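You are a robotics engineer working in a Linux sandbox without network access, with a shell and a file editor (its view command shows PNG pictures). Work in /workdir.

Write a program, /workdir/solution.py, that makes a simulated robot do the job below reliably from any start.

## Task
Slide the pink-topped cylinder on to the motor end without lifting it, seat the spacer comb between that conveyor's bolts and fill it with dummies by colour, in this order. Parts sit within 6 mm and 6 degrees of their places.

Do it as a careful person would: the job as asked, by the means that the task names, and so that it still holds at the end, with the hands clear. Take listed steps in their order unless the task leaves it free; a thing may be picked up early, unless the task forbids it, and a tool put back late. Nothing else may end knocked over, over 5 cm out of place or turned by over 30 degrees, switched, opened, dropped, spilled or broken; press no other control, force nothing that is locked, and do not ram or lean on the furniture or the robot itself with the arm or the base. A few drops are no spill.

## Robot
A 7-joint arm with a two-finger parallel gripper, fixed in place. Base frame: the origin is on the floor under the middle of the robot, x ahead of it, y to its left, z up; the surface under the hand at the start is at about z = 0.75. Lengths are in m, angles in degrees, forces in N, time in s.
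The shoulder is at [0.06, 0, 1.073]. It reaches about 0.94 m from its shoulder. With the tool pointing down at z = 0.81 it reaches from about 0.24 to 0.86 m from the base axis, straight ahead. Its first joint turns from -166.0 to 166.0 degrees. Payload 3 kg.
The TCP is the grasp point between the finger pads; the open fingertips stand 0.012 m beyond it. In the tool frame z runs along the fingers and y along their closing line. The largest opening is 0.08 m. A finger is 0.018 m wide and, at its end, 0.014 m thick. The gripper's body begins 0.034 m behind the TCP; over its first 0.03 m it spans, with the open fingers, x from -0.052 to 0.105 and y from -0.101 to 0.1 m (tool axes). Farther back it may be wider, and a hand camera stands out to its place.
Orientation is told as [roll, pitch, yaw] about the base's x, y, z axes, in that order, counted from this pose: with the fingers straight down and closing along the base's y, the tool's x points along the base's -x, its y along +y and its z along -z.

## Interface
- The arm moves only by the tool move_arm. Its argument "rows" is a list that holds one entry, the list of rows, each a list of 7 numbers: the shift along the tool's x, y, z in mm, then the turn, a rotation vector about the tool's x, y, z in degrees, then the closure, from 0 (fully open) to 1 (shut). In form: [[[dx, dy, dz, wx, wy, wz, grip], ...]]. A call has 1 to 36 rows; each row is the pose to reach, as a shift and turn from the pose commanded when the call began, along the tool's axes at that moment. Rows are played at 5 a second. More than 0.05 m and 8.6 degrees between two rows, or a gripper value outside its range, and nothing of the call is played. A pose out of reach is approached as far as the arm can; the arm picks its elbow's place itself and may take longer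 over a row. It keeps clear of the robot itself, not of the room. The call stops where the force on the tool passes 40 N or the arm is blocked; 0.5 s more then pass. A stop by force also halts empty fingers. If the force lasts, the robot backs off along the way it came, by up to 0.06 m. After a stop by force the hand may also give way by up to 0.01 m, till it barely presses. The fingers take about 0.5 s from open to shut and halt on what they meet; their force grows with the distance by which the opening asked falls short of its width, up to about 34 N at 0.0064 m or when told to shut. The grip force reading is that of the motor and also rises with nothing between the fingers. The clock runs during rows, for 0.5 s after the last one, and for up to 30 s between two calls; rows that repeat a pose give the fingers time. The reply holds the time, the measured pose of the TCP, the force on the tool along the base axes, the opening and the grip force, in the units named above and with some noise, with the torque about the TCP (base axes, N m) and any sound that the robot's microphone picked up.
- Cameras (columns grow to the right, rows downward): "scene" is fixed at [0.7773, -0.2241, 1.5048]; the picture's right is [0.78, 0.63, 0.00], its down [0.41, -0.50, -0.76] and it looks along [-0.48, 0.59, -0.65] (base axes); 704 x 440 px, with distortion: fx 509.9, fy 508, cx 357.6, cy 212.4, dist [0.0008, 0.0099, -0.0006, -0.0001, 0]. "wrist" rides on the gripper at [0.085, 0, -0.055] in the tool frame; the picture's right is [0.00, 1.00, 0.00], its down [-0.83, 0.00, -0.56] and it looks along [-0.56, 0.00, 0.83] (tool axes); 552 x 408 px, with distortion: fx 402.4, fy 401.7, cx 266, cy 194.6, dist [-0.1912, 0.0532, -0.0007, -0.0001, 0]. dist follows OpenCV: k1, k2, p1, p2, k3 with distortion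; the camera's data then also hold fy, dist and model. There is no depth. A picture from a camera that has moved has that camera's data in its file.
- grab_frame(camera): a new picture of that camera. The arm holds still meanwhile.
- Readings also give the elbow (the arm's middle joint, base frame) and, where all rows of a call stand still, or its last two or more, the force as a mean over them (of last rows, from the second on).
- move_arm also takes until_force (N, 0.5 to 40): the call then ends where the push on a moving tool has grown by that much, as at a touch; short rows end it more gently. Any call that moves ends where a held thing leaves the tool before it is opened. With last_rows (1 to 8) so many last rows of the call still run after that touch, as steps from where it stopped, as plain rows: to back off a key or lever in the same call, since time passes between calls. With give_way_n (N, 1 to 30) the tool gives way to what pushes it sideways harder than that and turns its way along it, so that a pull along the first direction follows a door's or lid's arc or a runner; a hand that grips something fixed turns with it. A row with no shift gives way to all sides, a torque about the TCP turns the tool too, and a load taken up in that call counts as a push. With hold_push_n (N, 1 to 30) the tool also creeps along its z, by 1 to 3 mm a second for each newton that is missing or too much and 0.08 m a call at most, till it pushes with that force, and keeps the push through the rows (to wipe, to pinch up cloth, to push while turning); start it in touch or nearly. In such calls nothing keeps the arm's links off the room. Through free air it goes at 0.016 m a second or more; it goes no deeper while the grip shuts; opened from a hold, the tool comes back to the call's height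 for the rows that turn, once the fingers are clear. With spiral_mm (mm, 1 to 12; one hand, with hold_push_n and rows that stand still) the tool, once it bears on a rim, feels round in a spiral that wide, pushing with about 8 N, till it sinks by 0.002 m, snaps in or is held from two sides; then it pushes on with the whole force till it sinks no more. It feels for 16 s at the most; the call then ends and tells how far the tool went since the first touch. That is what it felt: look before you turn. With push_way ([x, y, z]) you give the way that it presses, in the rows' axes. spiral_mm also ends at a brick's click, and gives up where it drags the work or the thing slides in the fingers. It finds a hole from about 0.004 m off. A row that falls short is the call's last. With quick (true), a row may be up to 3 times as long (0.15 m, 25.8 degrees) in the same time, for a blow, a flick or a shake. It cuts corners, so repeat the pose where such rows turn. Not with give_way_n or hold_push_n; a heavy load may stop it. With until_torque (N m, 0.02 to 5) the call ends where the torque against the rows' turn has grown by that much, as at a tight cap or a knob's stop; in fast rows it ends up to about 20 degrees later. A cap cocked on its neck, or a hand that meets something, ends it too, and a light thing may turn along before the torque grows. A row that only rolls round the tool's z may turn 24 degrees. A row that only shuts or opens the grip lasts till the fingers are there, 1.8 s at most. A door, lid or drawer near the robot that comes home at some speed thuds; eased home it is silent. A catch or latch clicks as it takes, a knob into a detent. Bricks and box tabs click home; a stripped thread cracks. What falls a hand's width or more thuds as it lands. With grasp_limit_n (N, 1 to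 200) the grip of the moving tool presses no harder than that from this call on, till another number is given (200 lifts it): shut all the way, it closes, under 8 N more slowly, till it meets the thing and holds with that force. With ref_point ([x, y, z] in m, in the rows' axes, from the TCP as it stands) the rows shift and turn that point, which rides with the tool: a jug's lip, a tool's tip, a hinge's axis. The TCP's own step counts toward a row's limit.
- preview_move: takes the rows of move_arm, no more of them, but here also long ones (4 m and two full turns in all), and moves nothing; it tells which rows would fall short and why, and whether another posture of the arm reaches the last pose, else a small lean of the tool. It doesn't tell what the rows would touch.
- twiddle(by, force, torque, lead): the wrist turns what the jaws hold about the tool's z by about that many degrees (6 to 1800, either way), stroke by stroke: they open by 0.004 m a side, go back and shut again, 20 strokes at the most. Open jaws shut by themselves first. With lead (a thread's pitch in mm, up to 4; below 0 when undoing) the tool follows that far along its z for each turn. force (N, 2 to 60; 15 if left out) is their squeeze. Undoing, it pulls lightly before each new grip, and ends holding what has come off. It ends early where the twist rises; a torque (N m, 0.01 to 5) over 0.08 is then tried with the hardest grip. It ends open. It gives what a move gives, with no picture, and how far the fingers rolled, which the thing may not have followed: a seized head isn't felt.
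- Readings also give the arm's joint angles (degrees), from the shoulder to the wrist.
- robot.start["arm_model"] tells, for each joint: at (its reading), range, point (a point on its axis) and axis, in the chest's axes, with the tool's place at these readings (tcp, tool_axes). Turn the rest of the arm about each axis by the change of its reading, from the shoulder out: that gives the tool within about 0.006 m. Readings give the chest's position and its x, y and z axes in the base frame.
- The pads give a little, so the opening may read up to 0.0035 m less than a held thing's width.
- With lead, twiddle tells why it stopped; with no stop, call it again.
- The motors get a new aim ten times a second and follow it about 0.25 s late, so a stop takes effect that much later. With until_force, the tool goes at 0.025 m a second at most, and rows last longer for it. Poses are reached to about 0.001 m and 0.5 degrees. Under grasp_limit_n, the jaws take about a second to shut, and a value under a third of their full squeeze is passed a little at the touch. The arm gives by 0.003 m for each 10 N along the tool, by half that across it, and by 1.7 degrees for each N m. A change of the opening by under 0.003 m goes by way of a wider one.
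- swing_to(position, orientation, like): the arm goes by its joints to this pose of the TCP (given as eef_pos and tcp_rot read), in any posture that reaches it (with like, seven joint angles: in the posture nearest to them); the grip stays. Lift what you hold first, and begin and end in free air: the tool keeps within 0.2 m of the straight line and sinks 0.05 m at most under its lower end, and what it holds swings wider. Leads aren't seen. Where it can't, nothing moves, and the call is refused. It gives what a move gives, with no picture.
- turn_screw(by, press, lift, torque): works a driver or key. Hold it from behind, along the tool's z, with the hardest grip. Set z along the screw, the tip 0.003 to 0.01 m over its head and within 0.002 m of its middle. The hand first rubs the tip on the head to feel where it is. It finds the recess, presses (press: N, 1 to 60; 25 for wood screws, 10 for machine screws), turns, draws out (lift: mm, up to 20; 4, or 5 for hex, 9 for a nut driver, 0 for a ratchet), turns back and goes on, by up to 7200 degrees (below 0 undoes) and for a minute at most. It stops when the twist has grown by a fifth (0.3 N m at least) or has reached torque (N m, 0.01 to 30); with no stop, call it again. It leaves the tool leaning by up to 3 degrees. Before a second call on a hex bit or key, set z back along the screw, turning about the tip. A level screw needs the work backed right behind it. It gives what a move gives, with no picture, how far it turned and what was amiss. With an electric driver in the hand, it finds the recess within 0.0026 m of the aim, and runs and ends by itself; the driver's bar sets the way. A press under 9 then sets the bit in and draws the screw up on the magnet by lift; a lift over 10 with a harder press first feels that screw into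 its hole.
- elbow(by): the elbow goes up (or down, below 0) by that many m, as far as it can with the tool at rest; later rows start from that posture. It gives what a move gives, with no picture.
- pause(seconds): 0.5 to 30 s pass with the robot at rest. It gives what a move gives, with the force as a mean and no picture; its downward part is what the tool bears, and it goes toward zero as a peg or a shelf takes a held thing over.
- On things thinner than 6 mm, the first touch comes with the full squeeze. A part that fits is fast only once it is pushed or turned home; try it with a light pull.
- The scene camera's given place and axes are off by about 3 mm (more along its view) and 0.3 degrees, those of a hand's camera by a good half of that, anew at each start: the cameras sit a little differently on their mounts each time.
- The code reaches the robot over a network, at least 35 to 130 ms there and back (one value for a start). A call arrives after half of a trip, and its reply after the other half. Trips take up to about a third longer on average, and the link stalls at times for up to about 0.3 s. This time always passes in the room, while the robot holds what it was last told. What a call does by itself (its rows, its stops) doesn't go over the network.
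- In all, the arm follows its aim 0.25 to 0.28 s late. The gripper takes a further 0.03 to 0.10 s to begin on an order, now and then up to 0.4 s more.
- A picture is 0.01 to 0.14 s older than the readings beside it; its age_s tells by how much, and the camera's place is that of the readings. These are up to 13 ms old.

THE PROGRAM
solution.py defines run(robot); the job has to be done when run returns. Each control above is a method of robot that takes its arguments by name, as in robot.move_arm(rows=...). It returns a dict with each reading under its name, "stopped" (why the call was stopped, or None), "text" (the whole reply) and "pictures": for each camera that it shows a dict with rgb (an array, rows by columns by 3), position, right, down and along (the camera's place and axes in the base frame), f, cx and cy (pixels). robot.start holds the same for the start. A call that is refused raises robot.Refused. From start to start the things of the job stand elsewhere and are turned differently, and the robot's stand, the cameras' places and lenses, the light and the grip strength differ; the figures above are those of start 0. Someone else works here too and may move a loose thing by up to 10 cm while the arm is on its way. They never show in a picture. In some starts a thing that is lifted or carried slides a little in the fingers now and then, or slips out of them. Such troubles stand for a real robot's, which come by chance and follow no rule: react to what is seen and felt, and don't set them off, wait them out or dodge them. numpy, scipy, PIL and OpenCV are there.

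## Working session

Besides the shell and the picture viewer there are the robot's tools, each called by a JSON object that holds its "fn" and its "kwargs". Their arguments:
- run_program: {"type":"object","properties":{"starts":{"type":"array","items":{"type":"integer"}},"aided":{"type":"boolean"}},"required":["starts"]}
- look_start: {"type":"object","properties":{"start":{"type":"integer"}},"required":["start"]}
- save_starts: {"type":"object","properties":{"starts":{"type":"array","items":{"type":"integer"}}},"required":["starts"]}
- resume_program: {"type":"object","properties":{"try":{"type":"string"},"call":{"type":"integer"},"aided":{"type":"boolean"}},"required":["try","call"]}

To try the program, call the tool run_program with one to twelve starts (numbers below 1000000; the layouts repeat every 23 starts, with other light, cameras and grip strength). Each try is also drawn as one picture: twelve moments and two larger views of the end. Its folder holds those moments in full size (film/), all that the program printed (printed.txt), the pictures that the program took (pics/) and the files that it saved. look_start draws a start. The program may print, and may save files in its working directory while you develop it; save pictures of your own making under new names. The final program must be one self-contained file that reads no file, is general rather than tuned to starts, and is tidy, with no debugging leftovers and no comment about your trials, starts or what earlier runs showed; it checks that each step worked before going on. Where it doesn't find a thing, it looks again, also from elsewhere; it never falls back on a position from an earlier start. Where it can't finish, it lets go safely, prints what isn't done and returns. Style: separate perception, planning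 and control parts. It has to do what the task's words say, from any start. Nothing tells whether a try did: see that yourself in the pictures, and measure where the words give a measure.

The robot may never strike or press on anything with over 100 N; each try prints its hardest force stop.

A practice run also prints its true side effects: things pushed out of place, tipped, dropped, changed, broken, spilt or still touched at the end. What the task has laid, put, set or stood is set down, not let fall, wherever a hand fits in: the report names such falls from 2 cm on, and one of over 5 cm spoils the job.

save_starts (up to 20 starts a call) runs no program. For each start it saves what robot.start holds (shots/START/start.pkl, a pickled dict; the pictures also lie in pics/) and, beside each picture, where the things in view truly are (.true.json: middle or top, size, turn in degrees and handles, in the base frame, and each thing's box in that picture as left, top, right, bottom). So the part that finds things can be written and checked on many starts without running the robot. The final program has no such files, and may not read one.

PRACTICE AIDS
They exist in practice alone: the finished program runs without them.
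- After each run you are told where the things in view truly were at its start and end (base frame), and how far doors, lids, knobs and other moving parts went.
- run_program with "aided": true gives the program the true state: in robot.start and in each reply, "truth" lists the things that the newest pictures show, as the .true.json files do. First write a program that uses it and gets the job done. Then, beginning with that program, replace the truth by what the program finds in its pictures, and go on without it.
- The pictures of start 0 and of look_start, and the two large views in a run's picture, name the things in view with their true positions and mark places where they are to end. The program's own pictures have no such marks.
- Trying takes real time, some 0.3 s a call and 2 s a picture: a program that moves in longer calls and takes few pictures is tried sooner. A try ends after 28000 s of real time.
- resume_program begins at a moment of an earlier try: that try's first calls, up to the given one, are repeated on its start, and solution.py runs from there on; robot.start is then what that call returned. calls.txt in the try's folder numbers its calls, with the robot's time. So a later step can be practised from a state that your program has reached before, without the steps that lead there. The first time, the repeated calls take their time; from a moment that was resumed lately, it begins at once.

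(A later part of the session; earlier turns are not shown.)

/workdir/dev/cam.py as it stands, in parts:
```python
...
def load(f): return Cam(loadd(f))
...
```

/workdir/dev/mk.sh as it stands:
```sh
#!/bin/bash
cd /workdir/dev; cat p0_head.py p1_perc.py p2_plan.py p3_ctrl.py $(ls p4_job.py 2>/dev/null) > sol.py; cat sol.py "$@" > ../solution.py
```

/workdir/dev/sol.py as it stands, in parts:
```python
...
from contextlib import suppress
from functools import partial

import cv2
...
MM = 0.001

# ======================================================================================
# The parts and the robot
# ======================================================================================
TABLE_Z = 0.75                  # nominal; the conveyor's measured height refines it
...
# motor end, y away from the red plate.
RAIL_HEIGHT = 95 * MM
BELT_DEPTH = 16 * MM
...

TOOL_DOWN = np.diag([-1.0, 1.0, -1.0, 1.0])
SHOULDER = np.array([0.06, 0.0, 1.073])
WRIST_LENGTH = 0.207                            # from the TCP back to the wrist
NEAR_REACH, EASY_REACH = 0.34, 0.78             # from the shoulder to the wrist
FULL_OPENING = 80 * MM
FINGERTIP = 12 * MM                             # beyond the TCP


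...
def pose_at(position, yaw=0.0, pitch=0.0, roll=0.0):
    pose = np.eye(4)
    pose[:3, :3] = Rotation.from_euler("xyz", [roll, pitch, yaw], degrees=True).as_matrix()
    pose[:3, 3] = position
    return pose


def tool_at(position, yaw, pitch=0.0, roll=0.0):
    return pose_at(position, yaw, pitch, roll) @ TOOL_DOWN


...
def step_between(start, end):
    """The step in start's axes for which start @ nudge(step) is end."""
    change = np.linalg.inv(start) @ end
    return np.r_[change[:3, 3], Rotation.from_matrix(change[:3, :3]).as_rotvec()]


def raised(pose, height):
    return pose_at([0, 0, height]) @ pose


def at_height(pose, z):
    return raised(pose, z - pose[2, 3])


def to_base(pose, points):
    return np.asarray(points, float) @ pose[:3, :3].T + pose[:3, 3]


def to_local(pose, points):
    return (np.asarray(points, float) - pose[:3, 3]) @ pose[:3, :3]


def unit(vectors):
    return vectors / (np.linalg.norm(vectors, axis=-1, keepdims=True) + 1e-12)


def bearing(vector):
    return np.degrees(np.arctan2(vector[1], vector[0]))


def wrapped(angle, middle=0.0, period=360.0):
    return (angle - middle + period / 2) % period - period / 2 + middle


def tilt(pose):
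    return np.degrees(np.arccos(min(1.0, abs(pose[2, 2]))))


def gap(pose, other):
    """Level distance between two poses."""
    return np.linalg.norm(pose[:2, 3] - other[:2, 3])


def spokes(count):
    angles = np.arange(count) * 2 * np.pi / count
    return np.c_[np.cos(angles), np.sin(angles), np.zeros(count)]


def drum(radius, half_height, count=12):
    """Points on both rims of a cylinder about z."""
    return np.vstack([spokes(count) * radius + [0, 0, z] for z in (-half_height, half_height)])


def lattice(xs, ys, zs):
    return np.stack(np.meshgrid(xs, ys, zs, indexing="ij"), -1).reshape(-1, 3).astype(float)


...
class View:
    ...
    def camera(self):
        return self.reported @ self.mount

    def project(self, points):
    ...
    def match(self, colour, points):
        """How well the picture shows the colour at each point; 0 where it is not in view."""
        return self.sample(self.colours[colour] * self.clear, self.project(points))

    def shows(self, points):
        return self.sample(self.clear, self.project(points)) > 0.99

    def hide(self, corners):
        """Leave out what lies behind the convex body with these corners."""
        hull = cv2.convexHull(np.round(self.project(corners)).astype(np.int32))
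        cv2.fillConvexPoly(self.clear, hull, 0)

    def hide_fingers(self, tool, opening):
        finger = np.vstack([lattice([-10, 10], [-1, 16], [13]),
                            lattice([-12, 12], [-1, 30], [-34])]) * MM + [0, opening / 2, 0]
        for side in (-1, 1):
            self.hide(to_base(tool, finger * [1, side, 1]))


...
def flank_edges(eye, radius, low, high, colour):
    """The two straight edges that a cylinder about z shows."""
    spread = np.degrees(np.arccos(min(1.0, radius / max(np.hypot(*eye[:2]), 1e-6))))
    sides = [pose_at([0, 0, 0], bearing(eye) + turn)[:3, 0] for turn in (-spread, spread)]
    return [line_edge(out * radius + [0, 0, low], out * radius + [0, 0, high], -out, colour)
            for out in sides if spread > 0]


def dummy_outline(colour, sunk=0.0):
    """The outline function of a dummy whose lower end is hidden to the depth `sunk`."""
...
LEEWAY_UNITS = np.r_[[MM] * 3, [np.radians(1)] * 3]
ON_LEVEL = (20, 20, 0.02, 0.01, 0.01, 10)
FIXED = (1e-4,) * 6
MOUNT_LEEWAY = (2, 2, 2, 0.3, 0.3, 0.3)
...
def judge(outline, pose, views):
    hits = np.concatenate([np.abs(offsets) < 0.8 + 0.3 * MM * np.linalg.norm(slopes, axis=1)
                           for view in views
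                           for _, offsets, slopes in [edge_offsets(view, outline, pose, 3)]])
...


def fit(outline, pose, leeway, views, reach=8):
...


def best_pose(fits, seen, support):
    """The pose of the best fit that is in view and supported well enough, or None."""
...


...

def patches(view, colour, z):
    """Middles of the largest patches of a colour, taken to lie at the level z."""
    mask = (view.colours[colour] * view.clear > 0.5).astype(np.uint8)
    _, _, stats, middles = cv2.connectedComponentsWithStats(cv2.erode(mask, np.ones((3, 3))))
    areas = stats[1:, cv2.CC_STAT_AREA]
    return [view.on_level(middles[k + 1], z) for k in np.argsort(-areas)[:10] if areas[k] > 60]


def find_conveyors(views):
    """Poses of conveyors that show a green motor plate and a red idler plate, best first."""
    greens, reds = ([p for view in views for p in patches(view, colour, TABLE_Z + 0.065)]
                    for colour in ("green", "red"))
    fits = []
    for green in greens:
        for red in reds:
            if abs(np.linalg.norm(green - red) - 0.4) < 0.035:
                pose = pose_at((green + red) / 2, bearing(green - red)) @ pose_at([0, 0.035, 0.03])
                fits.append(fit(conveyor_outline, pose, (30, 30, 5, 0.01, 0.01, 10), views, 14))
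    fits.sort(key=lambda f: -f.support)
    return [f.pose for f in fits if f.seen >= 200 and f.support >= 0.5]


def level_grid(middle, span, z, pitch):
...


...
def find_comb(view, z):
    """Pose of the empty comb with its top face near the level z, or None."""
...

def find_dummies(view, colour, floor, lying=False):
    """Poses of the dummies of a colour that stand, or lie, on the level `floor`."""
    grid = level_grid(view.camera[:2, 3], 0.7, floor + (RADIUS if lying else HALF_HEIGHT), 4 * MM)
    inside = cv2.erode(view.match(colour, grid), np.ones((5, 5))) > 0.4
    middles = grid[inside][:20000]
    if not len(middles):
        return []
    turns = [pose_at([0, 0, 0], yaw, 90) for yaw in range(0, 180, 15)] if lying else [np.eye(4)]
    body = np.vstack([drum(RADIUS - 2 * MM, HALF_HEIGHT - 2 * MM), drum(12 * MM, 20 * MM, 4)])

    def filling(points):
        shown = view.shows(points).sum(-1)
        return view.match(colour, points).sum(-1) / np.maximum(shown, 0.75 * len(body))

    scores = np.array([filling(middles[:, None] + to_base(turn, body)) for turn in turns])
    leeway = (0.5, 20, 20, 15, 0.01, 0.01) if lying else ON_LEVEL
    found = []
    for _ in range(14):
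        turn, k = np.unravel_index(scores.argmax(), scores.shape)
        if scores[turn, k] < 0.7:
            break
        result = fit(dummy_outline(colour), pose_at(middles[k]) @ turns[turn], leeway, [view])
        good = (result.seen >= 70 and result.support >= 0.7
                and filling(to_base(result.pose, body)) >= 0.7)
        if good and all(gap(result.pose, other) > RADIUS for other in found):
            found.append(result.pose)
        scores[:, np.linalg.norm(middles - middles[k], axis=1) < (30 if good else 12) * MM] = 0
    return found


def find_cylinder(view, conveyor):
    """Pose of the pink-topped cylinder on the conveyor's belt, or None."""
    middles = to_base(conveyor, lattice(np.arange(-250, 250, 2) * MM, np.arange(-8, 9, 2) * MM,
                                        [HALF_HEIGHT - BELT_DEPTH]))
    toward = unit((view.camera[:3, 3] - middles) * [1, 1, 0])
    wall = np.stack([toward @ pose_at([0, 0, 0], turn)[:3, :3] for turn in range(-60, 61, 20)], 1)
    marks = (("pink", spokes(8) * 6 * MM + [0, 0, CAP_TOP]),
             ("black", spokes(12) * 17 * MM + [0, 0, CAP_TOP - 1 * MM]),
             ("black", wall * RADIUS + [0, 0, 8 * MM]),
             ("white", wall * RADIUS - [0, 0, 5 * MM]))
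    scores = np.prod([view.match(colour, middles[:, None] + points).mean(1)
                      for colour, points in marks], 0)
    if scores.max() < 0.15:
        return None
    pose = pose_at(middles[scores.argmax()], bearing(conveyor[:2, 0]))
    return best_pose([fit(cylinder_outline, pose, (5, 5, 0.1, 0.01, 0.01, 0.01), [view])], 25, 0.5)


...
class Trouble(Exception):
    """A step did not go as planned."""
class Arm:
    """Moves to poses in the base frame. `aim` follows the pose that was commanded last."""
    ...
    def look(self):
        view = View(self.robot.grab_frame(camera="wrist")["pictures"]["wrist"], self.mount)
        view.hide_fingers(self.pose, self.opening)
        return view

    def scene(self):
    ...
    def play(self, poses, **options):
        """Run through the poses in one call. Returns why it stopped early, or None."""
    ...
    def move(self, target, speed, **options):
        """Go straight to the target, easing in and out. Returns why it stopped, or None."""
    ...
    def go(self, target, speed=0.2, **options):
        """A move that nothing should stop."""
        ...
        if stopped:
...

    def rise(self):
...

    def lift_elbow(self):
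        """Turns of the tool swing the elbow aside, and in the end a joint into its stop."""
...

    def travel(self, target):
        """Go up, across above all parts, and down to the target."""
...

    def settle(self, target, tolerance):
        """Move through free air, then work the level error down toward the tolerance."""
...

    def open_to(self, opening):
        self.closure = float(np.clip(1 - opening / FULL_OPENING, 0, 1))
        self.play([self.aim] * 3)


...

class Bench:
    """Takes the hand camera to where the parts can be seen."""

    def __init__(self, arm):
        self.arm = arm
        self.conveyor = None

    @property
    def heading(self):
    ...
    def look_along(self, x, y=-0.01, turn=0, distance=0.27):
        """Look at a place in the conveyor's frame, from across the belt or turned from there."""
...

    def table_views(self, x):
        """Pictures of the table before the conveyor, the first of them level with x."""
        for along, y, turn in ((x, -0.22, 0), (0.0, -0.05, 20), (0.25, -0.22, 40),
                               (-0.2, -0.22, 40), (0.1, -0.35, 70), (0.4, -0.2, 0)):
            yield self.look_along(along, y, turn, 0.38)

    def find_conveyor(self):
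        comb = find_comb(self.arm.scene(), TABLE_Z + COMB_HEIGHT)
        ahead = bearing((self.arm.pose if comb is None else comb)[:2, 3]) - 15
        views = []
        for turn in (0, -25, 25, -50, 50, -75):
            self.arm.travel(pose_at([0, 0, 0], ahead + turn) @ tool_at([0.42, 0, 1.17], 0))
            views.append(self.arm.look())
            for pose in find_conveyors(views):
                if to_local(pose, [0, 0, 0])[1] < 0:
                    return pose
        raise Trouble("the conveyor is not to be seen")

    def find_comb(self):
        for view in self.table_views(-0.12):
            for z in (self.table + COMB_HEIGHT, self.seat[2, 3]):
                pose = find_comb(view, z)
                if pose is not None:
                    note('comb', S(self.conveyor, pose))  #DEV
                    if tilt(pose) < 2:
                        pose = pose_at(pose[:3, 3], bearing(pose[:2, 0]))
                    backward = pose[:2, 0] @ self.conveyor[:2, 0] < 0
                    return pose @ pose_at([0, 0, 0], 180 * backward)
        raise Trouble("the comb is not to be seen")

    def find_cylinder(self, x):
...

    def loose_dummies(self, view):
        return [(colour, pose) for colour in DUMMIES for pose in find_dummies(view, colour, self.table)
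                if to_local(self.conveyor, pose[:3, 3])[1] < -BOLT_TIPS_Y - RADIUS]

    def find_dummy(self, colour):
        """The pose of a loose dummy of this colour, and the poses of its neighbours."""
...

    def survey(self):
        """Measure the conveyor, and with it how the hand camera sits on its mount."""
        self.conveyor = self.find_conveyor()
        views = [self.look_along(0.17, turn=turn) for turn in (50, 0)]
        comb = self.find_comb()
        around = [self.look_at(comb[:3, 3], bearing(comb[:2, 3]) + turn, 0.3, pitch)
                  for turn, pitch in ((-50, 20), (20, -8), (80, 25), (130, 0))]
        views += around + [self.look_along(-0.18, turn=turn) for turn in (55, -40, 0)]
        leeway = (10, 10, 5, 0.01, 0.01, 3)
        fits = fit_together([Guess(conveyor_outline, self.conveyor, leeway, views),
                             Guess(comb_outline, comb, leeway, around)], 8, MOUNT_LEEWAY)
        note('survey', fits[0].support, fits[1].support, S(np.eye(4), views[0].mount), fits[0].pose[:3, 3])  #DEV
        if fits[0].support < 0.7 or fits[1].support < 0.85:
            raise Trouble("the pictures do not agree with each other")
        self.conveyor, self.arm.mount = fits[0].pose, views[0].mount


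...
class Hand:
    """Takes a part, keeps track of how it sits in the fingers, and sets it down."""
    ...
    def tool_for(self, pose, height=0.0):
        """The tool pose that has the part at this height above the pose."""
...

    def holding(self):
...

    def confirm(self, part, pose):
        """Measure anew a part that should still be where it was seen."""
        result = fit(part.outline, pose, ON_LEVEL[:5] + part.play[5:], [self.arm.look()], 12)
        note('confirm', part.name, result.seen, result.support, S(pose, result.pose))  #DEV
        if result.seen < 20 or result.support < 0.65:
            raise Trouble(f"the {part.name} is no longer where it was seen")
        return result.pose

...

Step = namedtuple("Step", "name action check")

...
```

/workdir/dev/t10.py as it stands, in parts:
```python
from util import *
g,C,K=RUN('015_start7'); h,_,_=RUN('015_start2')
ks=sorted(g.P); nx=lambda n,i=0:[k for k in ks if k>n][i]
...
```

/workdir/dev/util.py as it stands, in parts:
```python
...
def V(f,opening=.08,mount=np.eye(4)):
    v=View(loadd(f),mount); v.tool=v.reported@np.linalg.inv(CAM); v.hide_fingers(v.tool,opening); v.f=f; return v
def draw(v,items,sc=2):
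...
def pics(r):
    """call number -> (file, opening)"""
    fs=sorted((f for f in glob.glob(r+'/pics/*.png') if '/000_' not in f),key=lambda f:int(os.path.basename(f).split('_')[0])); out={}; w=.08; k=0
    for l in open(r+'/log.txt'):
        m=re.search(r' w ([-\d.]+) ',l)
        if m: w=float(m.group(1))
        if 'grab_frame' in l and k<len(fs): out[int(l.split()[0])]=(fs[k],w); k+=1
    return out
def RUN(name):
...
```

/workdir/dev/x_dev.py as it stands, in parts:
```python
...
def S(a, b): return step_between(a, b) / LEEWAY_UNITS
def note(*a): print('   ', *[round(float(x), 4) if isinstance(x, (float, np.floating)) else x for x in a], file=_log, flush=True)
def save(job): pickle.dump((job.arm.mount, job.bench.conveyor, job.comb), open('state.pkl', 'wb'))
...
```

View /tmp/a.png

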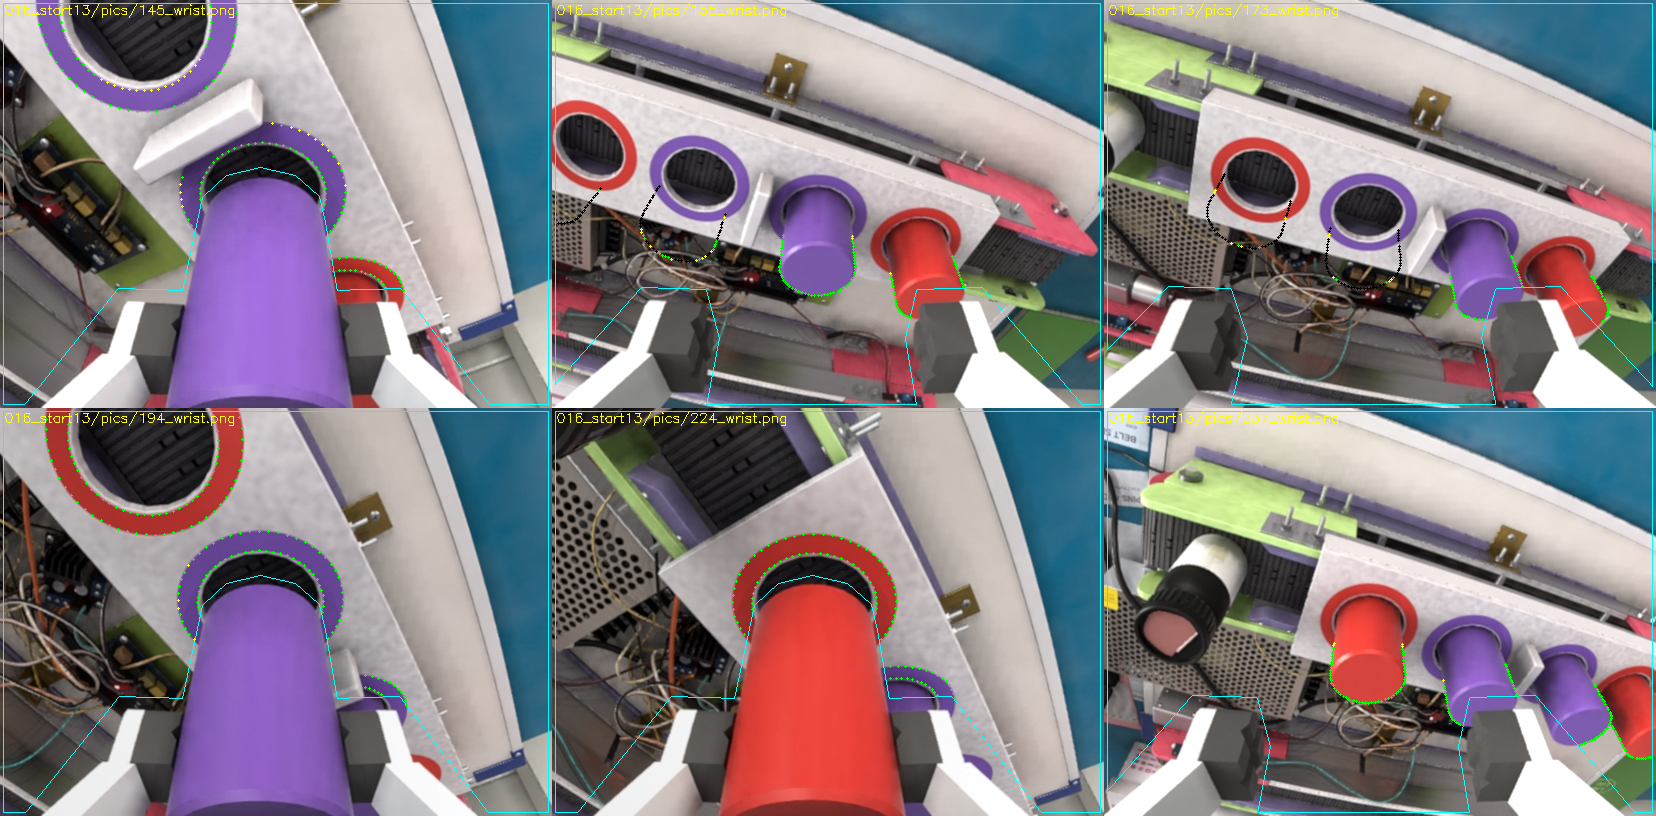

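```bash
cd /workdir/dev; mkdir -p v2 && cp p*.py v2/ && python - <<'E'
import re
def sub(f,a,b):
    s=open(f).read(); assert s.count(a)==1,(f,a,s.count(a)); open(f,'w').write(s.replace(a,b))
def between(f,a,b,new):
    s=open(f).read(); i=s.index(a); j=s.index(b,i) if b else len(s); open(f,'w').write(s[:i]+new+s[j:])

# ---------------- head
f='p0_head.py'
sub(f,"from functools import partial\n","from copy import copy\nfrom itertools import product\n")
between(f,"RAIL_HEIGHT = 95","TOOL_DOWN =",'''RAIL_HEIGHT, BOARD_DEPTH, BELT_DEPTH = 95 * MM, 85 * MM, 16 * MM
MOTOR_END = np.array([206.7, 2.0]) * MM         # in front of the motor end's sensor
LANE_Y = 1 * MM                                 # midway between the purple guides
FRONT_Y, FREE_Y = -140 * MM, -250 * MM          # just before the board; the table's middle

# Comb frame: middle of the top face, x along the row of holes.
COMB_HEIGHT, COMB_SEATED = 20 * MM, 6.4 * MM    # seated: its top face above the rails
FIN_HEIGHT, FIN_WIDTH, FIN_THICKNESS = 23 * MM, 38 * MM, 8 * MM
RING_INNER, RING_OUTER = 22.75 * MM, 29.8 * MM
HOLES = ((-105 * MM, "red"), (-37 * MM, "purple"), (37 * MM, "purple"), (105 * MM, "red"))
COLOURS = ("red", "purple")

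# Dummy and cylinder frames: middle of the body, z along its axis. A lying dummy has y down.
RADIUS, HALF_HEIGHT, CHAMFER = 19.55 * MM, 35 * MM, 1.5 * MM
CYLINDER_RADIUS, WHITE_TOP, CAP_TOP = 20.1 * MM, 3 * MM, 39 * MM

# What is in the hand's way once the comb is seated: lowest and highest corners of boxes in
# the conveyor frame.
FIXTURES = np.array([[(-310, -400, -999), (999, 999, -95)],     # table
                     [(-330, -100, -999), (290, 999, -85)],     # board
                     [(-255, -41, -999), (255, 41, 6.4)],       # conveyor and comb
                     [(-330, 41, -999), (999, 999, 0)],         # wiring and rear conveyor
                     [(-180, -52, -999), (-130, 52, 0)],        # bolts
                     [(130, -52, -999), (180, 52, 0)],
                     [(-4, -19, -999), (4, 19, 30)],            # the comb's fin
                     [(182, -22, -999), (232, 70, 60)],         # cylinder and sensor
                     [(405, -135, -999), (999, 999, -25)]]) * MM    # control box

''')
sub(f,"FINGERTIP = 12 * MM                             # beyond the TCP\n","")
sub(f,'''def tool_at(''','''def turned(yaw=0.0, pitch=0.0, roll=0.0):
    return pose_at([0, 0, 0], yaw, pitch, roll)


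def tool_at(''')
between(f,"def drum(","def lattice","")
s=open(f).read().rstrip('\n')+'''


def dummy_corners(pose, margin=2 * MM):
    """Points just outside both rims of a dummy."""
    return to_base(pose, np.vstack([spokes(12) * (RADIUS + margin) + [0, 0, end]
                                    for end in (-HALF_HEIGHT - margin, HALF_HEIGHT + margin)]))


def finger_corners(tool, opening):
    """For each finger, points just outside it."""
    finger = np.vstack([lattice([-half, half], [-1, thickness], [z]) for half, thickness, z
                        in ((10, 16, 13), (11, 22, -12), (12, 30, -34))]) * MM
    return [to_base(tool, (finger + [0, opening / 2, 0]) * [1, side, 1]) for side in (-1, 1)]


def off_fixtures(conveyor, points):
    """The least distance from the points to the fixtures; negative if one is inside."""
    local = to_local(conveyor, points)[:, None]
    return np.maximum(FIXTURES[:, 0] - local, local - FIXTURES[:, 1]).max(-1).min()


def off_dummies(poses, points):
    """The least distance from the points to these dummies; negative if one is inside."""
    return min((np.maximum(np.hypot(x, y) - RADIUS, np.abs(z) - HALF_HEIGHT).min()
                for x, y, z in (to_local(pose, points).T for pose in poses)), default=np.inf)


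'''
open(f,'w').write(s)

# ---------------- perception
f='p1_perc.py'
between(f,"    def hide(self","# ======================================================================================\n# Perception: outlines",'''    def without(self, bodies):
        """The same view, less what these convex bodies cover. Each is given by its corners."""
        view = copy(self)
        view.clear = self.clear.copy()
        for corners in bodies:
            hull = cv2.convexHull(np.round(self.project(corners)).astype(np.int32))
            cv2.fillConvexPoly(view.clear, hull, 0)
        return view


''')
sub(f,"pose_at([0, 0, 0], bearing(eye) + turn)[:3, 0]","turned(bearing(eye) + turn)[:3, 0]")
sub(f,"pose_at([0, 0, 0], turn)[:3, :3]","turned(turn)[:3, :3]")
sub(f,"ON_LEVEL = (20, 20, 0.02, 0.01, 0.01, 10)\n","STANDING = (20, 20, 0.02, 0.01, 0.01, 0.01)\nLYING = (20, 0.5, 20, 1, 15, 0.01)\n")
between(f,"def find_dummies(","def find_cylinder",'''def dummy_guesses(view, colour, floor, lying):
    """Poses in which a dummy that stands, or lies, on the level `floor` would fit the view."""
    grid = level_grid(view.camera[:2, 3], 0.7, floor + (RADIUS if lying else HALF_HEIGHT), 4 * MM)
    middles = grid[cv2.erode(view.match(colour, grid), np.ones((5, 5))) > 0.4][:20000]
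    if not len(middles):
        return []
    body = np.vstack([dummy_corners(np.eye(4), -2 * MM), dummy_corners(np.eye(4), -10 * MM)[::3]])

    def filling(points):
        shown = view.shows(points).sum(-1)
        return view.match(colour, points).sum(-1) / np.maximum(shown, 0.75 * len(body))

    turns = [turned(yaw, roll=-90) for yaw in range(0, 180, 15)] if lying else [np.eye(4)]
    scores = np.array([filling(middles[:, None] + to_base(turn, body)) for turn in turns])
    found = []
    for _ in range(14):
        turn, k = np.unravel_index(scores.argmax(), scores.shape)
        if scores[turn, k] < 0.7:
            break
        result = fit(dummy_outline(colour), pose_at(middles[k]) @ turns[turn],
                     LYING if lying else STANDING, [view])
        good = result.seen >= 60 and min(result.support, filling(to_base(result.pose, body))) >= 0.6
        if good:
            found.append(result.pose)
        reach = 30 * MM if good and result.support > 0.9 else 12 * MM
        scores[:, np.linalg.norm(middles - middles[k], axis=1) < reach] = 0
    return found


def find_dummies(views, conveyor):
    """The dummies that stand or lie on the table, the board or the seated comb."""
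    floors = conveyor[2, 3] + np.array([-RAIL_HEIGHT, -BOARD_DEPTH, COMB_SEATED])
    guesses = [Dummy(colour, fit(dummy_outline(colour), pose, LYING if lying else STANDING,
                                 views, 5).pose)
               for view, colour, floor, lying in product(views, COLOURS, floors, (False, True))
               for pose in dummy_guesses(view, colour, floor, lying)
               if abs(off_fixtures(conveyor, spokes(4) * 5 * MM + [*pose[:2, 3], floor])) < 2 * MM]
    found = []
    while True:
        # Each dummy found explains its part of the pictures, and so rules out rival guesses.
        fits = [judge(dummy_outline(colour), pose, views) for colour, pose in guesses]
        best = best_pose(fits, 70, 0.65)
        if best is None:
            return found
        found += [guess for guess in guesses if guess.pose is best]
        guesses = [guess for guess in guesses if gap(guess.pose, best) > 1.8 * RADIUS]
        views = [view.without([dummy_corners(best)]) for view in views]


''')
sub(f,'''def patches(view''','''Dummy = namedtuple("Dummy", "colour pose")


def patches(view''')

# ---------------- arm
f='p3_ctrl.py'
sub(f,'''        view.hide_fingers(self.pose, self.opening)
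        return view
''','''        return view.without(finger_corners(self.pose, self.opening))
''')
sub(f,'''    def open_to(self, opening):
        self.closure = float(np.clip(1 - opening / FULL_OPENING, 0, 1))
        self.play([self.aim] * 3)
''','''    def open_to(self, opening, **options):
        self.closure = float(np.clip(1 - opening / FULL_OPENING, 0, 1))
        self.play([self.aim] * 3, **options)
''')
sub('util.py',"v.hide_fingers(v.tool,opening); v.f=f; return v","v.f=f; return v.without(finger_corners(v.tool,opening))")
E
cat > p2_plan.py <<'E'
# ======================================================================================
# Planning: the arm
# ======================================================================================

ROW_TIME = 0.2
TRAVEL_Z = TABLE_Z + 0.225      # of the TCP: even a held dummy passes over all other parts
WRIST_MIDDLE = 45               # the middle of the tool's yaws, from the arm's own bearing


def tool_angles(tool):
    """Yaw, pitch and roll, the yaw being counted so that it lies within the wrist's range."""
    roll, pitch, yaw = Rotation.from_matrix((tool @ TOOL_DOWN)[:3, :3]).as_euler("xyz", True)
    return wrapped(yaw, bearing(tool[:2, 3]) + WRIST_MIDDLE), pitch, roll


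def eased_path(start, end, speed):
    """Tool poses, one for each row, that keep the wrist off the end of its range."""
    first, last = (np.r_[tool[:3, 3], tool_angles(tool)] for tool in (start, end))
    change = last - first
    count = int(np.ceil(1.5 * max(np.linalg.norm(change[:3]) / (speed * ROW_TIME),
                                  np.abs(change[3:]).sum() / 8, 0.1)))
    shares = np.arange(1, count + 1) / count
    rows = first + (shares ** 2 * (3 - 2 * shares))[:, None] * change
    return [tool_at(row[:3], *row[3:]) for row in rows]


def stretch(tool):
    """Distance from the shoulder to the wrist at this tool pose."""
    return np.linalg.norm(to_base(tool, [0, 0, -WRIST_LENGTH]) - SHOULDER)


def swivel(tool, elbow):
    """The angle by which the elbow has swung aside from its highest place."""
    axis = unit(to_base(tool, [0, 0, -WRIST_LENGTH]) - SHOULDER)
    side = unit(np.cross([0, 0, 1], axis))
    return abs(bearing(np.array([np.cross(axis, side), side]) @ (elbow - SHOULDER)))


def viewpoint(camera, point, yaw, distance, pitch=0.0):
    """A tool pose within reach from which the hand camera looks at the point."""
    tool = tool_at([0, 0, 0], yaw, pitch)
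    tool[:3, 3] = point - to_base(tool @ camera, [0, 0, distance])
    tool[2, 3] = max(tool[2, 3], TRAVEL_Z)
    while stretch(tool) < NEAR_REACH or np.linalg.norm(tool[:2, 3]) < NEAR_REACH:
        tool[:2, 3] *= 1.01
    while stretch(tool) > EASY_REACH:
        tool[:2, 3] *= 0.99
    return tool


# ======================================================================================
# Planning: grips
# ======================================================================================

# The fingers close along a part's x. width: between the pads; squeeze: their force in N;
# grip: the TCP's height in the part's frame; leeway: where it rests; play: its leeway in
# the fingers; entry: how deep its place is.
Part = namedtuple("Part", "name outline width squeeze grip leeway play entry")
# others: the poses of the dummies round the part.
Grip = namedtuple("Grip", "part pose tool others")

CYLINDER = Part("cylinder", cylinder_outline, 2 * RADIUS, 200, 14 * MM,
                STANDING, (1, 3, 1, 3, 1, 0.01), 0)
COMB = Part("comb", comb_outline, FIN_THICKNESS, 200, 15 * MM,
            (20, 20, 0.02, 0.01, 0.01, 2), (1, 5, 5, 8, 2, 2), 15 * MM)
DUMMIES = {colour: Part(f"{colour} dummy", dummy_outline(colour), 2 * RADIUS, 10, 16 * MM,
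                        STANDING, (1, 5, 8, 8, 1, 0.01), BELT_DEPTH + COMB_SEATED)
           for colour in COLOURS}

SPARE_OPENING = 30 * MM
INSERT_TURN = 60                # of the closing line from the belt: fingers beside the row
# In the tool frame: the underside of the hand, and the camera's view of a gripped dummy.
UNDERSIDE = np.vstack([lattice([-22, 0, 22], np.linspace(-101, 101, 11), [-34]),
                       lattice(np.linspace(-52, 105, 8), [-22, 0, 22], [-44])]) * MM
SIGHT = np.vstack([lattice([40], [-16, 16], [10]), lattice([60], [-10, 10], [-5])]) * MM


def plain_grip(part, pose, destination):
    """The grip from above, leaning about the closing line if the reach asks it."""
    def hold(pitch):
        return tool_at([0, 0, part.grip], 90, pitch)

    def longest_stretch(pitch):
        return max(EASY_REACH, *(stretch(at_height(place @ hold(pitch), TRAVEL_Z))
                                 for place in (pose, destination)))

    pitch = min(sorted(range(-20, 21, 2), key=abs), key=longest_stretch)
    return Grip(part, pose, pose @ hold(pitch), [])


def dummy_grips(dummy, others):
    """The ways to grip a dummy: from all sides if it stands, else across it or by its ends."""
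    part, middle = DUMMIES[dummy.colour], dummy.pose[:3, 3]
    if tilt(dummy.pose) < 45:
        return [Grip(part, pose_at(middle, yaw),
                     tool_at(middle + [0, 0, part.grip], yaw + 90, pitch), others)
                for yaw, pitch in product(range(0, 360, 10), (-10, 0, 10))]
    across = part._replace(leeway=LYING)
    by_ends = across._replace(width=2 * HALF_HEIGHT)
    ways = [*product([across], (0, 180), (-15, 0, 15)),
            *product([by_ends], (90, 270), range(-30, 46, 15))]
    axis = bearing(dummy.pose[:2, 2])
    return [Grip(way, dummy.pose, tool_at(middle + [0, 0, 1 * MM], axis + turn, pitch), others)
            for way, turn, pitch in ways]


def clearance(grip, conveyor):
    """How far the open hand keeps from the fixtures and the other dummies."""
    opening = min(grip.part.width + SPARE_OPENING, FULL_OPENING)
    points = np.vstack([to_base(grip.tool, UNDERSIDE), *finger_corners(grip.tool, opening)])
    return min(off_fixtures(conveyor, points), off_dummies(grip.others, points))


def merit(grip, conveyor):
    """Higher for room round the hand, a free view, an easy posture and little to turn."""
    room = min(clearance(grip, conveyor), 15 * MM)
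    sight = min(off_dummies(grip.others, to_base(grip.tool, SIGHT)), 5 * MM)
    strain = max(0.0, stretch(at_height(grip.tool, TRAVEL_Z)) - EASY_REACH,
                 NEAR_REACH - stretch(grip.tool))
    yaw = tool_angles(grip.tool)[0]
    twist = max(0.0, abs(yaw - bearing(grip.tool[:2, 3]) - WRIST_MIDDLE) - 125)
    detour = abs(yaw - bearing(conveyor[:2, 0]) - INSERT_TURN - 90)
    return (room + sight / 2 - strain / 2) / MM - twist - 0.15 * tilt(grip.tool) - 0.02 * detour


def best_grip(dummies, colours, placed, conveyor):
    """The colour and the grip of the dummy to take next, or None.

    Standing dummies go first, as standing one up takes room; and near ones go before far
    ones, so that none is carried over another.
    """
    def rank(choice):
        grip = choice[1]
        return tilt(grip.pose) < 45, merit(grip, conveyor) - 50 * gap(grip.pose, conveyor)

    choices = [(dummy.colour, grip) for dummy in dummies if dummy.colour in colours
               for grip in dummy_grips(dummy, placed + [d.pose for d in dummies if d is not dummy])
               if clearance(grip, conveyor) > 0]
    return max(choices, key=rank, default=None)


# ======================================================================================
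# Planning: the parts' ways
# ======================================================================================

HEADROOM = 18 * MM              # of a carried part over the rim of its place
RETRY_SHIFTS = np.array([(0, 0), (0, 0), (0.5, 0.6), (-0.5, -0.6), (-1, 1.2), (1, -1.2)]) * MM


def slide_places(conveyor, cylinder):
    """Poses of the cylinder on its way: into the middle of the lane, then along it."""
    x, _, z = to_local(conveyor, cylinder[:3, 3])
    first = x + np.clip(MOTOR_END[0] - x, -25 * MM, 25 * MM)
    legs = int(np.ceil(abs(MOTOR_END[0] - first) / 0.14))
    stops = [[along, LANE_Y, z] for along in np.linspace(first, MOTOR_END[0], legs, False)]
    return [conveyor @ pose_at(stop) for stop in stops + [[*MOTOR_END, z]]]


def dummy_place(comb, x):
    """The pose of a dummy that stands on the belt in the seated comb's hole at x."""
    return comb @ pose_at([x, 0, HALF_HEIGHT - BELT_DEPTH - COMB_SEATED], INSERT_TURN)


def dummy_route(conveyor, start, end):
    """Poses of a dummy from above start to above end; it enters and leaves the row squarely."""
    def in_front(pose):
        depth = to_local(conveyor, pose[:3, 3])[1] - FRONT_Y
        return [pose_at(-depth * conveyor[:3, 1]) @ pose] if depth > 60 * MM else []

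    z = conveyor[2, 3] + COMB_SEATED + HEADROOM + HALF_HEIGHT
    return [at_height(pose, z) for pose in (start, *in_front(start), *in_front(end), end)]


def standing_up(grip, conveyor):
    """Where to lay a lying dummy, the slanting grip to take there, and where it then stands."""
    part = grip.part._replace(width=2 * RADIUS)
    slanting = tool_at([0, 0, part.grip], 90, -45)
    hold = np.linalg.inv(grip.pose) @ grip.tool

    def stages(x, flip):
        upright = conveyor @ pose_at([x, FREE_Y, HALF_HEIGHT - RAIL_HEIGHT], 90)
        lying = raised(upright, RADIUS - HALF_HEIGHT) @ turned(roll=-90)
        laid = lying @ turned(pitch=flip) @ turned(90 - bearing(hold[:2, 2]))
        return [grip._replace(pose=laid, tool=laid @ hold),
                *(Grip(part, pose, pose @ slanting, grip.others) for pose in (lying, upright))]

    plans = [stages(x, flip) for x, flip in product((0.05, -0.05, 0.15, -0.15, 0.25), (0, 180))]
    laid, again, upright = max(plans, key=lambda plan: round(sum(merit(g, conveyor) for g in plan)))
    return laid.pose, again, upright.pose


E
python - <<'E'
f='/workdir/dev/p4_job.py'
def sub(a,b):
    s=open(f).read(); assert s.count(a)==1,(f,a,s.count(a)); open(f,'w').write(s.replace(a,b))
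def between(a,b,new):
    s=open(f).read(); i=s.index(a); j=s.index(b,i) if b else len(s); open(f,'w').write(s[:i]+new+s[j:])
between("    def table_views","    def find_conveyor",'''    def look_at_seat(self):
        return [self.look_along(0, 0.02, turn, 0.29) for turn in (40, 0)]

''')
sub("pose_at([0, 0, 0], ahead + turn)","turned(ahead + turn)")
sub('''        for view in self.table_views(-0.12):
''','''        for (x, y), turn in product(((-0.12, -0.22), *SEARCH_PLACES), (0, 40)):
            view = self.look_along(x, y, turn, 0.38)
''')
sub('''class Bench:''','''SEARCH_PLACES = ((0.12, -0.22), (-0.1, -0.12), (0.32, -0.2), (0.08, -0.04), (-0.1, -0.3))


class Bench:''')
between("    def loose_dummies","    def survey",'''    def find_dummy(self, colours, placed):
        """The colour and the grip of a loose dummy that has one of these colours."""
        for x, y in SEARCH_PLACES:
            views = [self.look_along(x, y, turn, 0.38).without(map(dummy_corners, placed))
                     for turn in (0, 50)]
            dummies = find_dummies(views, self.conveyor)
            note('dummies', [(k, (to_local(self.conveyor, p[:3, 3]) / MM).round(), round(tilt(p))) for k, p in dummies])  #DEV
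            choice = best_grip(dummies, colours, placed, self.conveyor)
            if choice:
                note('choice', choice[0], choice[1].part.width, np.array(tool_angles(choice[1].tool)), clearance(choice[1], self.conveyor), merit(choice[1], self.conveyor))  #DEV
                return choice
        raise Trouble(f"no {' or '.join(sorted(colours))} dummy is to be seen and reached")

''')
between("    def confirm(self","# ======================================================================================\n# Control: the job",'''    def confirm(self, grip, pose):
        """Measure anew a part that should still be where it was seen."""
        view = self.arm.look().without(map(dummy_corners, grip.others))
        result = fit(grip.part.outline, pose, grip.part.leeway, [view], 12)
        note('confirm', grip.part.name, result.seen, result.support, S(pose, result.pose))  #DEV
        if result.seen < 12 or result.support < 0.65:
            raise Trouble(f"the {grip.part.name} is no longer where it was seen")
        return result.pose

    def grasp(self, grip):
        arm, part = self.arm, grip.part
        self.held = np.linalg.inv(grip.tool) @ grip.pose
        arm.open_to(part.width + SPARE_OPENING)
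        arm.travel(raised(grip.tool, 55 * MM))
        pose = self.confirm(grip, grip.pose)
        arm.go(self.tool_for(pose, 35 * MM), 0.06)
        arm.go(self.tool_for(pose), 0.04, until_force=6)
        arm.settle(self.tool_for(pose), 1 * MM)
        self.origin = self.confirm(grip, pose)
        if gap(self.origin, pose) > 3 * MM:
            raise Trouble(f"the {part.name} is not between the fingers")
        arm.open_to(0, grasp_limit_n=part.squeeze)
        self.part, self.held = part, np.linalg.inv(arm.pose) @ self.origin
        if not self.holding():
            raise Trouble(f"the fingers have missed the {part.name}")

    def check_hold(self):
        """Measure how the part sits in the fingers."""
        part, view, pose = self.part, self.arm.look(), self.arm.pose @ self.held
        result = fit(part.outline, pose, (2, 2, 0.3, 0.01, 0.01, part.play[5]), [view], 8)
        note('hold', self.arm.opening, result.seen, result.support, S(pose, result.pose))  #DEV
        if result.support < 0.7 or abs(step_between(pose, result.pose)[1]) > 1.5 * MM:
            slid = fit(part.outline, pose, part.play, [view], 24)
            note('SLID', result.support, slid.seen, slid.support, S(pose, slid.pose))  #DEV
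            if slid.support >= result.support:
                result = slid
        if not self.holding() or result.support < 0.5:
            raise Trouble(f"the {part.name} has slipped")
        self.held = np.linalg.inv(self.arm.pose) @ result.pose

    def carry(self, route):
        """Take the part gently through these poses."""
        for pose in route:
            self.arm.go(self.tool_for(pose), 0.1)
            self.arm.lift_elbow()
            self.check_hold()

    def lower_into(self, pose):
        """Lower the part into its place; if it lands on the rim, lift it and aim again."""
        arm, entry = self.arm, self.part.entry
        for shift in RETRY_SHIFTS:
            aim = pose @ pose_at([*shift, 0])
            arm.settle(self.tool_for(aim, entry + 3 * MM), 0.5 * MM)
            touched = arm.move(self.tool_for(aim, -8 * MM), 0.01, until_force=5)
            note('lowered', self.part.name, S(pose, arm.pose @ self.held))  #DEV
            if not self.holding():
                raise Trouble(f"the {self.part.name} has slipped")
            if touched and (arm.pose @ self.held - pose)[2, 3] < 4 * MM:
                return self.release()
            self.carry([raised(pose, entry + HEADROOM)])
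        raise Trouble(f"the {self.part.name} does not go into its place")

    def set_down(self, pose):
        self.arm.go(self.tool_for(pose, 20 * MM), 0.1)
        self.arm.move(self.tool_for(pose, -20 * MM), 0.015, until_force=4)
        self.release()

    def release(self):
        self.arm.open_to(self.part.width + 16 * MM)
        self.part = None
        self.arm.rise()

    def let_go(self):
        """Set down what is held where it was picked up, and take the hand clear."""
        if self.holding() and self.part is not CYLINDER:
            self.arm.travel(self.tool_for(self.origin, 50 * MM))
            self.set_down(self.origin)
        if self.part is not None:
            self.release()
        self.arm.rise()


''')
between('Step = namedtuple',None,'''# rounds: how often the action may be repeated before the check has to pass.
Step = namedtuple("Step", "name action check rounds")


class Job:
    def __init__(self, robot):
        self.arm = Arm(robot)
        self.bench = Bench(self.arm)
        self.hand = Hand(self.arm)
        self.comb = None            # its pose once it is seated
        self.empty = list(HOLES)

    @property
    def placed(self):
        """The poses of the dummies that are in the comb."""
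        return [dummy_place(self.comb, hole[0]) for hole in HOLES if hole not in self.empty]

    def steps(self):
        return [Step("find the conveyor", self.bench.survey, None, 3),
                Step("slide the cylinder", self.slide_cylinder, self.cylinder_is_home, 6),
                Step("seat the comb", self.seat_comb, self.comb_is_seated, 8),
                Step("fill the comb", self.take_next_dummy, self.comb_is_full, 24)]

    def slide_cylinder(self):
        arm, hand = self.arm, self.hand
        cylinder = self.bench.find_cylinder(-0.18)
        places = slide_places(self.bench.conveyor, cylinder)
        grip = plain_grip(CYLINDER, cylinder, places[-1])
        hand.grasp(grip)
        for place in places:
            hand.check_hold()
            target = pose_at((place - grip.tool @ hand.held)[:3, 3]) @ grip.tool
            # A light push straight down keeps the cylinder on the belt all the way.
            arm.go(at_height(target, arm.aim[2, 3]), 0.04, until_force=15,
                   hold_push_n=3, push_way=(-grip.tool[2, :3]).tolist())
        hand.release()

    def cylinder_is_home(self):
        place = to_local(self.bench.conveyor, self.bench.find_cylinder(0.18)[:3, 3])
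        return np.linalg.norm(place[:2] - MOTOR_END) < 3.5 * MM

    def seat_comb(self):
        comb, seat = self.bench.find_comb(), self.bench.seat
        z = max(seat[2, 3] + COMB.entry, comb[2, 3]) + HEADROOM
        self.hand.grasp(plain_grip(COMB, comb, seat))
        self.hand.carry([at_height(comb, z), at_height(seat, z)])
        self.hand.lower_into(seat)

    def comb_is_seated(self):
        seat = self.bench.seat
        views = [view.without(map(dummy_corners, self.placed))
                 for view in self.bench.look_at_seat()]
        result = fit(comb_outline, seat, (5, 5, 5, 3, 3, 3), views)
        note('seated', result.support, S(seat, result.pose))  #DEV
        self.comb = at_height(pose_at(result.pose[:3, 3], bearing(result.pose[:2, 0])), seat[2, 3])
        error = np.abs(step_between(seat, result.pose) / LEEWAY_UNITS)
        return result.support > 0.6 and (error < [4.5, 2, 2, 2, 1, 1]).all()

    def take_next_dummy(self):
        colour, grip = self.bench.find_dummy({colour for _, colour in self.empty}, self.placed)
        self.hand.grasp(grip)
        if tilt(grip.pose) < 45:
            self.insert(grip, min(x for x, wanted in self.empty if wanted == colour))
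        else:
            self.stand_up(grip)

    def insert(self, grip, x):
        arm, hand = self.arm, self.hand
        hand.carry(dummy_route(self.bench.conveyor, hand.origin, dummy_place(self.comb, x)))
        view = arm.look().without(map(dummy_corners, [arm.pose @ hand.held, *grip.others]))
        result = fit(comb_outline, self.comb, (2, 2, 0.02, 0.01, 0.01, 0.2), [view], 12)
        note('hole', result.seen, result.support, S(dummy_place(self.comb, x), dummy_place(result.pose, x)))  #DEV
        if result.seen < 40 or result.support < 0.6:
            raise Trouble("the hole is not where it was seen")
        self.comb = result.pose
        hand.lower_into(dummy_place(self.comb, x))

    def stand_up(self, grip):
        """Lay the held dummy where there is room, grip it aslant and tip it on to its end."""
        hand = self.hand
        laid, slanting, upright = standing_up(grip, self.bench.conveyor)
        note('LYING', to_local(self.bench.conveyor, [grip.pose[:3, 3], laid[:3, 3]]).ravel() / MM)  #DEV
        hand.carry(dummy_route(self.bench.conveyor, hand.origin, laid))
        hand.set_down(laid)
        hand.grasp(slanting)
        hand.carry([raised(hand.origin, 40 * MM), raised(upright, 25 * MM)])
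        hand.set_down(upright)

    def comb_is_full(self):
        views = self.bench.look_at_seat()

        def filled(x, colour):
            place = dummy_place(self.comb, x)
            outline = dummy_outline(colour, sunk=DUMMIES[colour].entry + 20 * MM)
            result = fit(outline, place, (5, 5, 5, 0.01, 0.01, 0.01), views)
            note('filled' if result.support > 0.6 else 'empty', result.seen, result.support, S(place, result.pose))  #DEV
            return result.support > 0.6 and np.linalg.norm((result.pose - place)[:3, 3]) < 5 * MM

        self.empty = [hole for hole in HOLES if not filled(*hole)]
        return not self.empty

    def attempt(self, step):
        """Repeat a step's action until its check passes, or it has failed six times running."""
        failures = 0
        for _ in range(step.rounds):
            try:
                step.action()
                failures = 0
            except Trouble as trouble:
                print(f"While trying to {step.name}: {trouble}.")
                note('TROUBLE', trouble)  #DEV
                self.hand.let_go()
                failures += 1
            if step.check() if step.check else not failures:
                return
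            if failures == 6:
                break
        raise Trouble(f"it was not possible to {step.name}")


def run(robot):
    job = Job(robot)
    steps = job.steps()
    undone = list(steps)
    try:
        for step in steps:
            job.attempt(step)
            undone.remove(step)
            save(job)  #DEV
        undone = [step for step in steps[:-1] if step.check and not step.check()]
    except (Trouble, robot.Refused) as trouble:
        print(f"Giving up: {trouble}.")
        with suppress(Trouble, robot.Refused):
            job.hand.let_go()
    if undone:
        print(f"Not done: {'; '.join(step.name for step in undone)}.",
              f"{len(job.empty)} of the comb's holes are empty.")
    else:
        print("The job is done.")
''')
E
./mk.sh x_dev.py; python -m pyflakes sol.py 2>/dev/null | grep -v "'note'\|'S'\|'save'"; grep -v '#DEV' sol.py | awk 'length>100' 
```

```text
(no output)
```

```bash
cd /workdir/dev; cat > t12.py <<'E'
from util import *
import time
for name in ('016_start8','016_start10','016_start16','016_start18','015_start7'):
    g,C,K=RUN(name); L=open(g.r+'/log.txt').read().split('\n'); ns=sorted(g.P); n=0; k=0; done=0
    for l in L:
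        if l[:1].isdigit(): n=int(l.split()[0])
        w=l.split()
        if w[:1]==['lowered'] and 'dummy' in l: done+=1
        if w[:1]==['dummies'] and k<5:
            k+=1; placed=[dummy_place(K,x) for x,c in HOLES[:done]]
            vs=[g(m).without(map(dummy_corners,placed)) for m in (ns[ns.index(n)-1],n)]
            t=time.time(); D=find_dummies(vs,C); t1=time.time(); ch=best_grip(D,COLOURS,placed,C)
            print(name,n,done,'%.1f %.1f'%(t1-t,time.time()-t1),*[f'{c[0]}{(to_local(C,p[:3,3])/MM).round().astype(int)}{"L"*(tilt(p)>45)}' for c,p in D],'->',(to_local(C,ch[1].pose[:3,3])/MM).round()[:2],np.round(tool_angles(ch[1].tool)),'%.0f %.0f'%(clearance(ch[1],C)/MM,merit(ch[1],C)))
E
sed -i 's/"L"\*(tilt(p)>45)/"L"*int(tilt(p)>45)/' t12.py; python t12.py
```

```text
016_start8 79 0 3.2 0.3 r[ 140 -149  -60] p[ 116 -229  -60] r[  53 -219  -60] p[ 346 -219  -60] -> [ 140. -149.] [80.  0.  0.] 15 17
016_start8 93 0 3.6 0.3 r[ 140 -149  -60] p[ 116 -229  -60] r[  53 -218  -60] p[ 346 -219  -60] -> [ 140. -149.] [80.  0.  0.] 15 17
016_start8 119 1 3.0 0.2 r[ 140 -148  -60] p[ 347 -218  -60] p[ 106 -299  -60] -> [ 140. -148.] [90.  0.  0.] 16 17
016_start8 153 2 2.6 0.2 r[ 140 -149  -60] p[ 106 -298  -60] -> [ 140. -149.] [90.  0.  0.] 16 17
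016_start8 184 3 1.8 0.0 r[ 140 -148  -60] -> [ 140. -148.] [90.  0.  0.] 16 17
016_start10 91 0 2.4 0.3 r[  68 -217  -60] r[  91 -146  -60] p[ 256 -233  -60] p[ 358 -193  -60] -> [  91. -146.] [70.  0.  0.] 15 17
016_start10 118 1 2.4 0.2 p[ 359 -192  -60] p[ 257 -232  -60] r[  68 -218  -60] -> [  68. -218.] [110.   0.   0.] 38 17
016_start10 152 2 2.5 0.1 p[ 257 -232  -60] r[  68 -217  -60] -> [  68. -217.] [110.   0.   0.] 38 17
016_start10 184 3 2.0 0.1 r[  68 -217  -60] -> [  68. -217.] [110.   0.   0.] 38 17
016_start16 77 0 2.0 0.2 r[ 203 -268  -60] p[ 289 -283  -60] p[ 140 -146  -60] r[ -16 -240  -60] -> [ 140. -146.] [90.  0.  0.] 16 17
016_start16 88 0 2.0 0.2 r[ 127 -205  -60] r[ -16 -240  -60] p[ 141 -146  -60] p[ 289 -283  -60] -> [ 141. -146.] [180.   0.   0.] 15 16
016_start16 106 0 1.7 0.2 r[ -15 -240  -60] r[ 133 -206  -60] p[ 140 -147  -60] p[ 289 -283  -60] -> [ 140. -147.] [180.   0.   0.] 15 16
016_start16 133 1 1.9 0.1 r[ 133 -206  -60] p[ 289 -283  -60] p[ 141 -146  -60] -> [ 141. -146.] [80.  0.  0.] 15 17
016_start16 155 1 1.2 0.1 p[ 140 -146  -60] r[ 134 -206  -60] -> [ 140. -146.] [80.  0.  0.] 15 17
016_start18 77 0 2.0 0.3 r[  95 -252  -60] p[ 168 -168  -60] r[ 197 -312  -60] p[ 315 -199  -60] -> [ 168. -168.] [100.   0.   0.] 15 17
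016_start18 88 0 2.8 0.2 r[ 197 -311  -60] r[  22 -226  -60] p[ 315 -199  -60] p[ 168 -167  -60] -> [  22. -226.] [110.   0.   0.] 38 17
016_start18 116 1 1.9 0.2 p[ 315 -198  -60] p[ 168 -167  -60] r[  22 -226  -60] -> [  22. -226.] [110.   0.   0.] 38 17
016_start18 142 2 1.3 0.1 p[ 168 -167  -60] r[  22 -225  -60] -> [  22. -225.] [110.   0.   0.] 38 17
016_start18 169 3 1.4 0.1 r[  22 -225  -60] -> [  22. -225.] [110.   0.   0.] 38 17
015_start7 94 0 1.7 0.2 r[ 106 -172  -60] p[-106 -248  -60] p[  46 -265  -60] r[ 242 -162  -60] -> [ 106. -172.] [60.  0.  0.] 15 17
015_start7 119 1 2.5 0.2 p[-106 -248  -60] p[  46 -265  -60] r[ 243 -161  -60] -> [  46. -265.] [60.  0.  0.] 38 17
015_start7 135 1 2.0 0.2 p[-108 -248  -60] p[  46 -265  -60] r[ 242 -162  -60] -> [  46. -265.] [60.  0.  0.] 38 17
015_start7 160 2 2.3 0.2 p[  46 -265  -60] r[ 242 -162  -60] -> [  46. -265.] [60.  0.  0.] 38 17
015_start7 191 3 1.8 0.1 r[ 243 -161  -60] -> [ 243. -161.] [60.  0.  0.] 22 17
```

```bash
cd /workdir/dev; cat > mkfill.py <<'E'
import sys,pickle
m,C,K=pickle.load(open(f'/workdir/runs/{sys.argv[1]}/state.pkl','rb'))
open('x_state.py','w').write(f'''
def restored(robot):
    job=Job(robot); job.arm.mount,job.bench.conveyor,job.comb=map(np.array,({m.tolist()},{C.tolist()},{K.tolist()}))
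    return job
def _run(robot):
    job=restored(robot); job.arm.open_to(.055); job.comb_is_full()
    job.attempt(job.steps()[-1]); save(job); print('done',job.comb_is_seated())
''')
E
python mkfill.py 016_start16; ./mk.sh x_dev.py x_state.py; tail -2 ../runs/018_start16/calls.txt
```

```text
151 243.7 s grab_frame
152 243.8 s grab_frame
```

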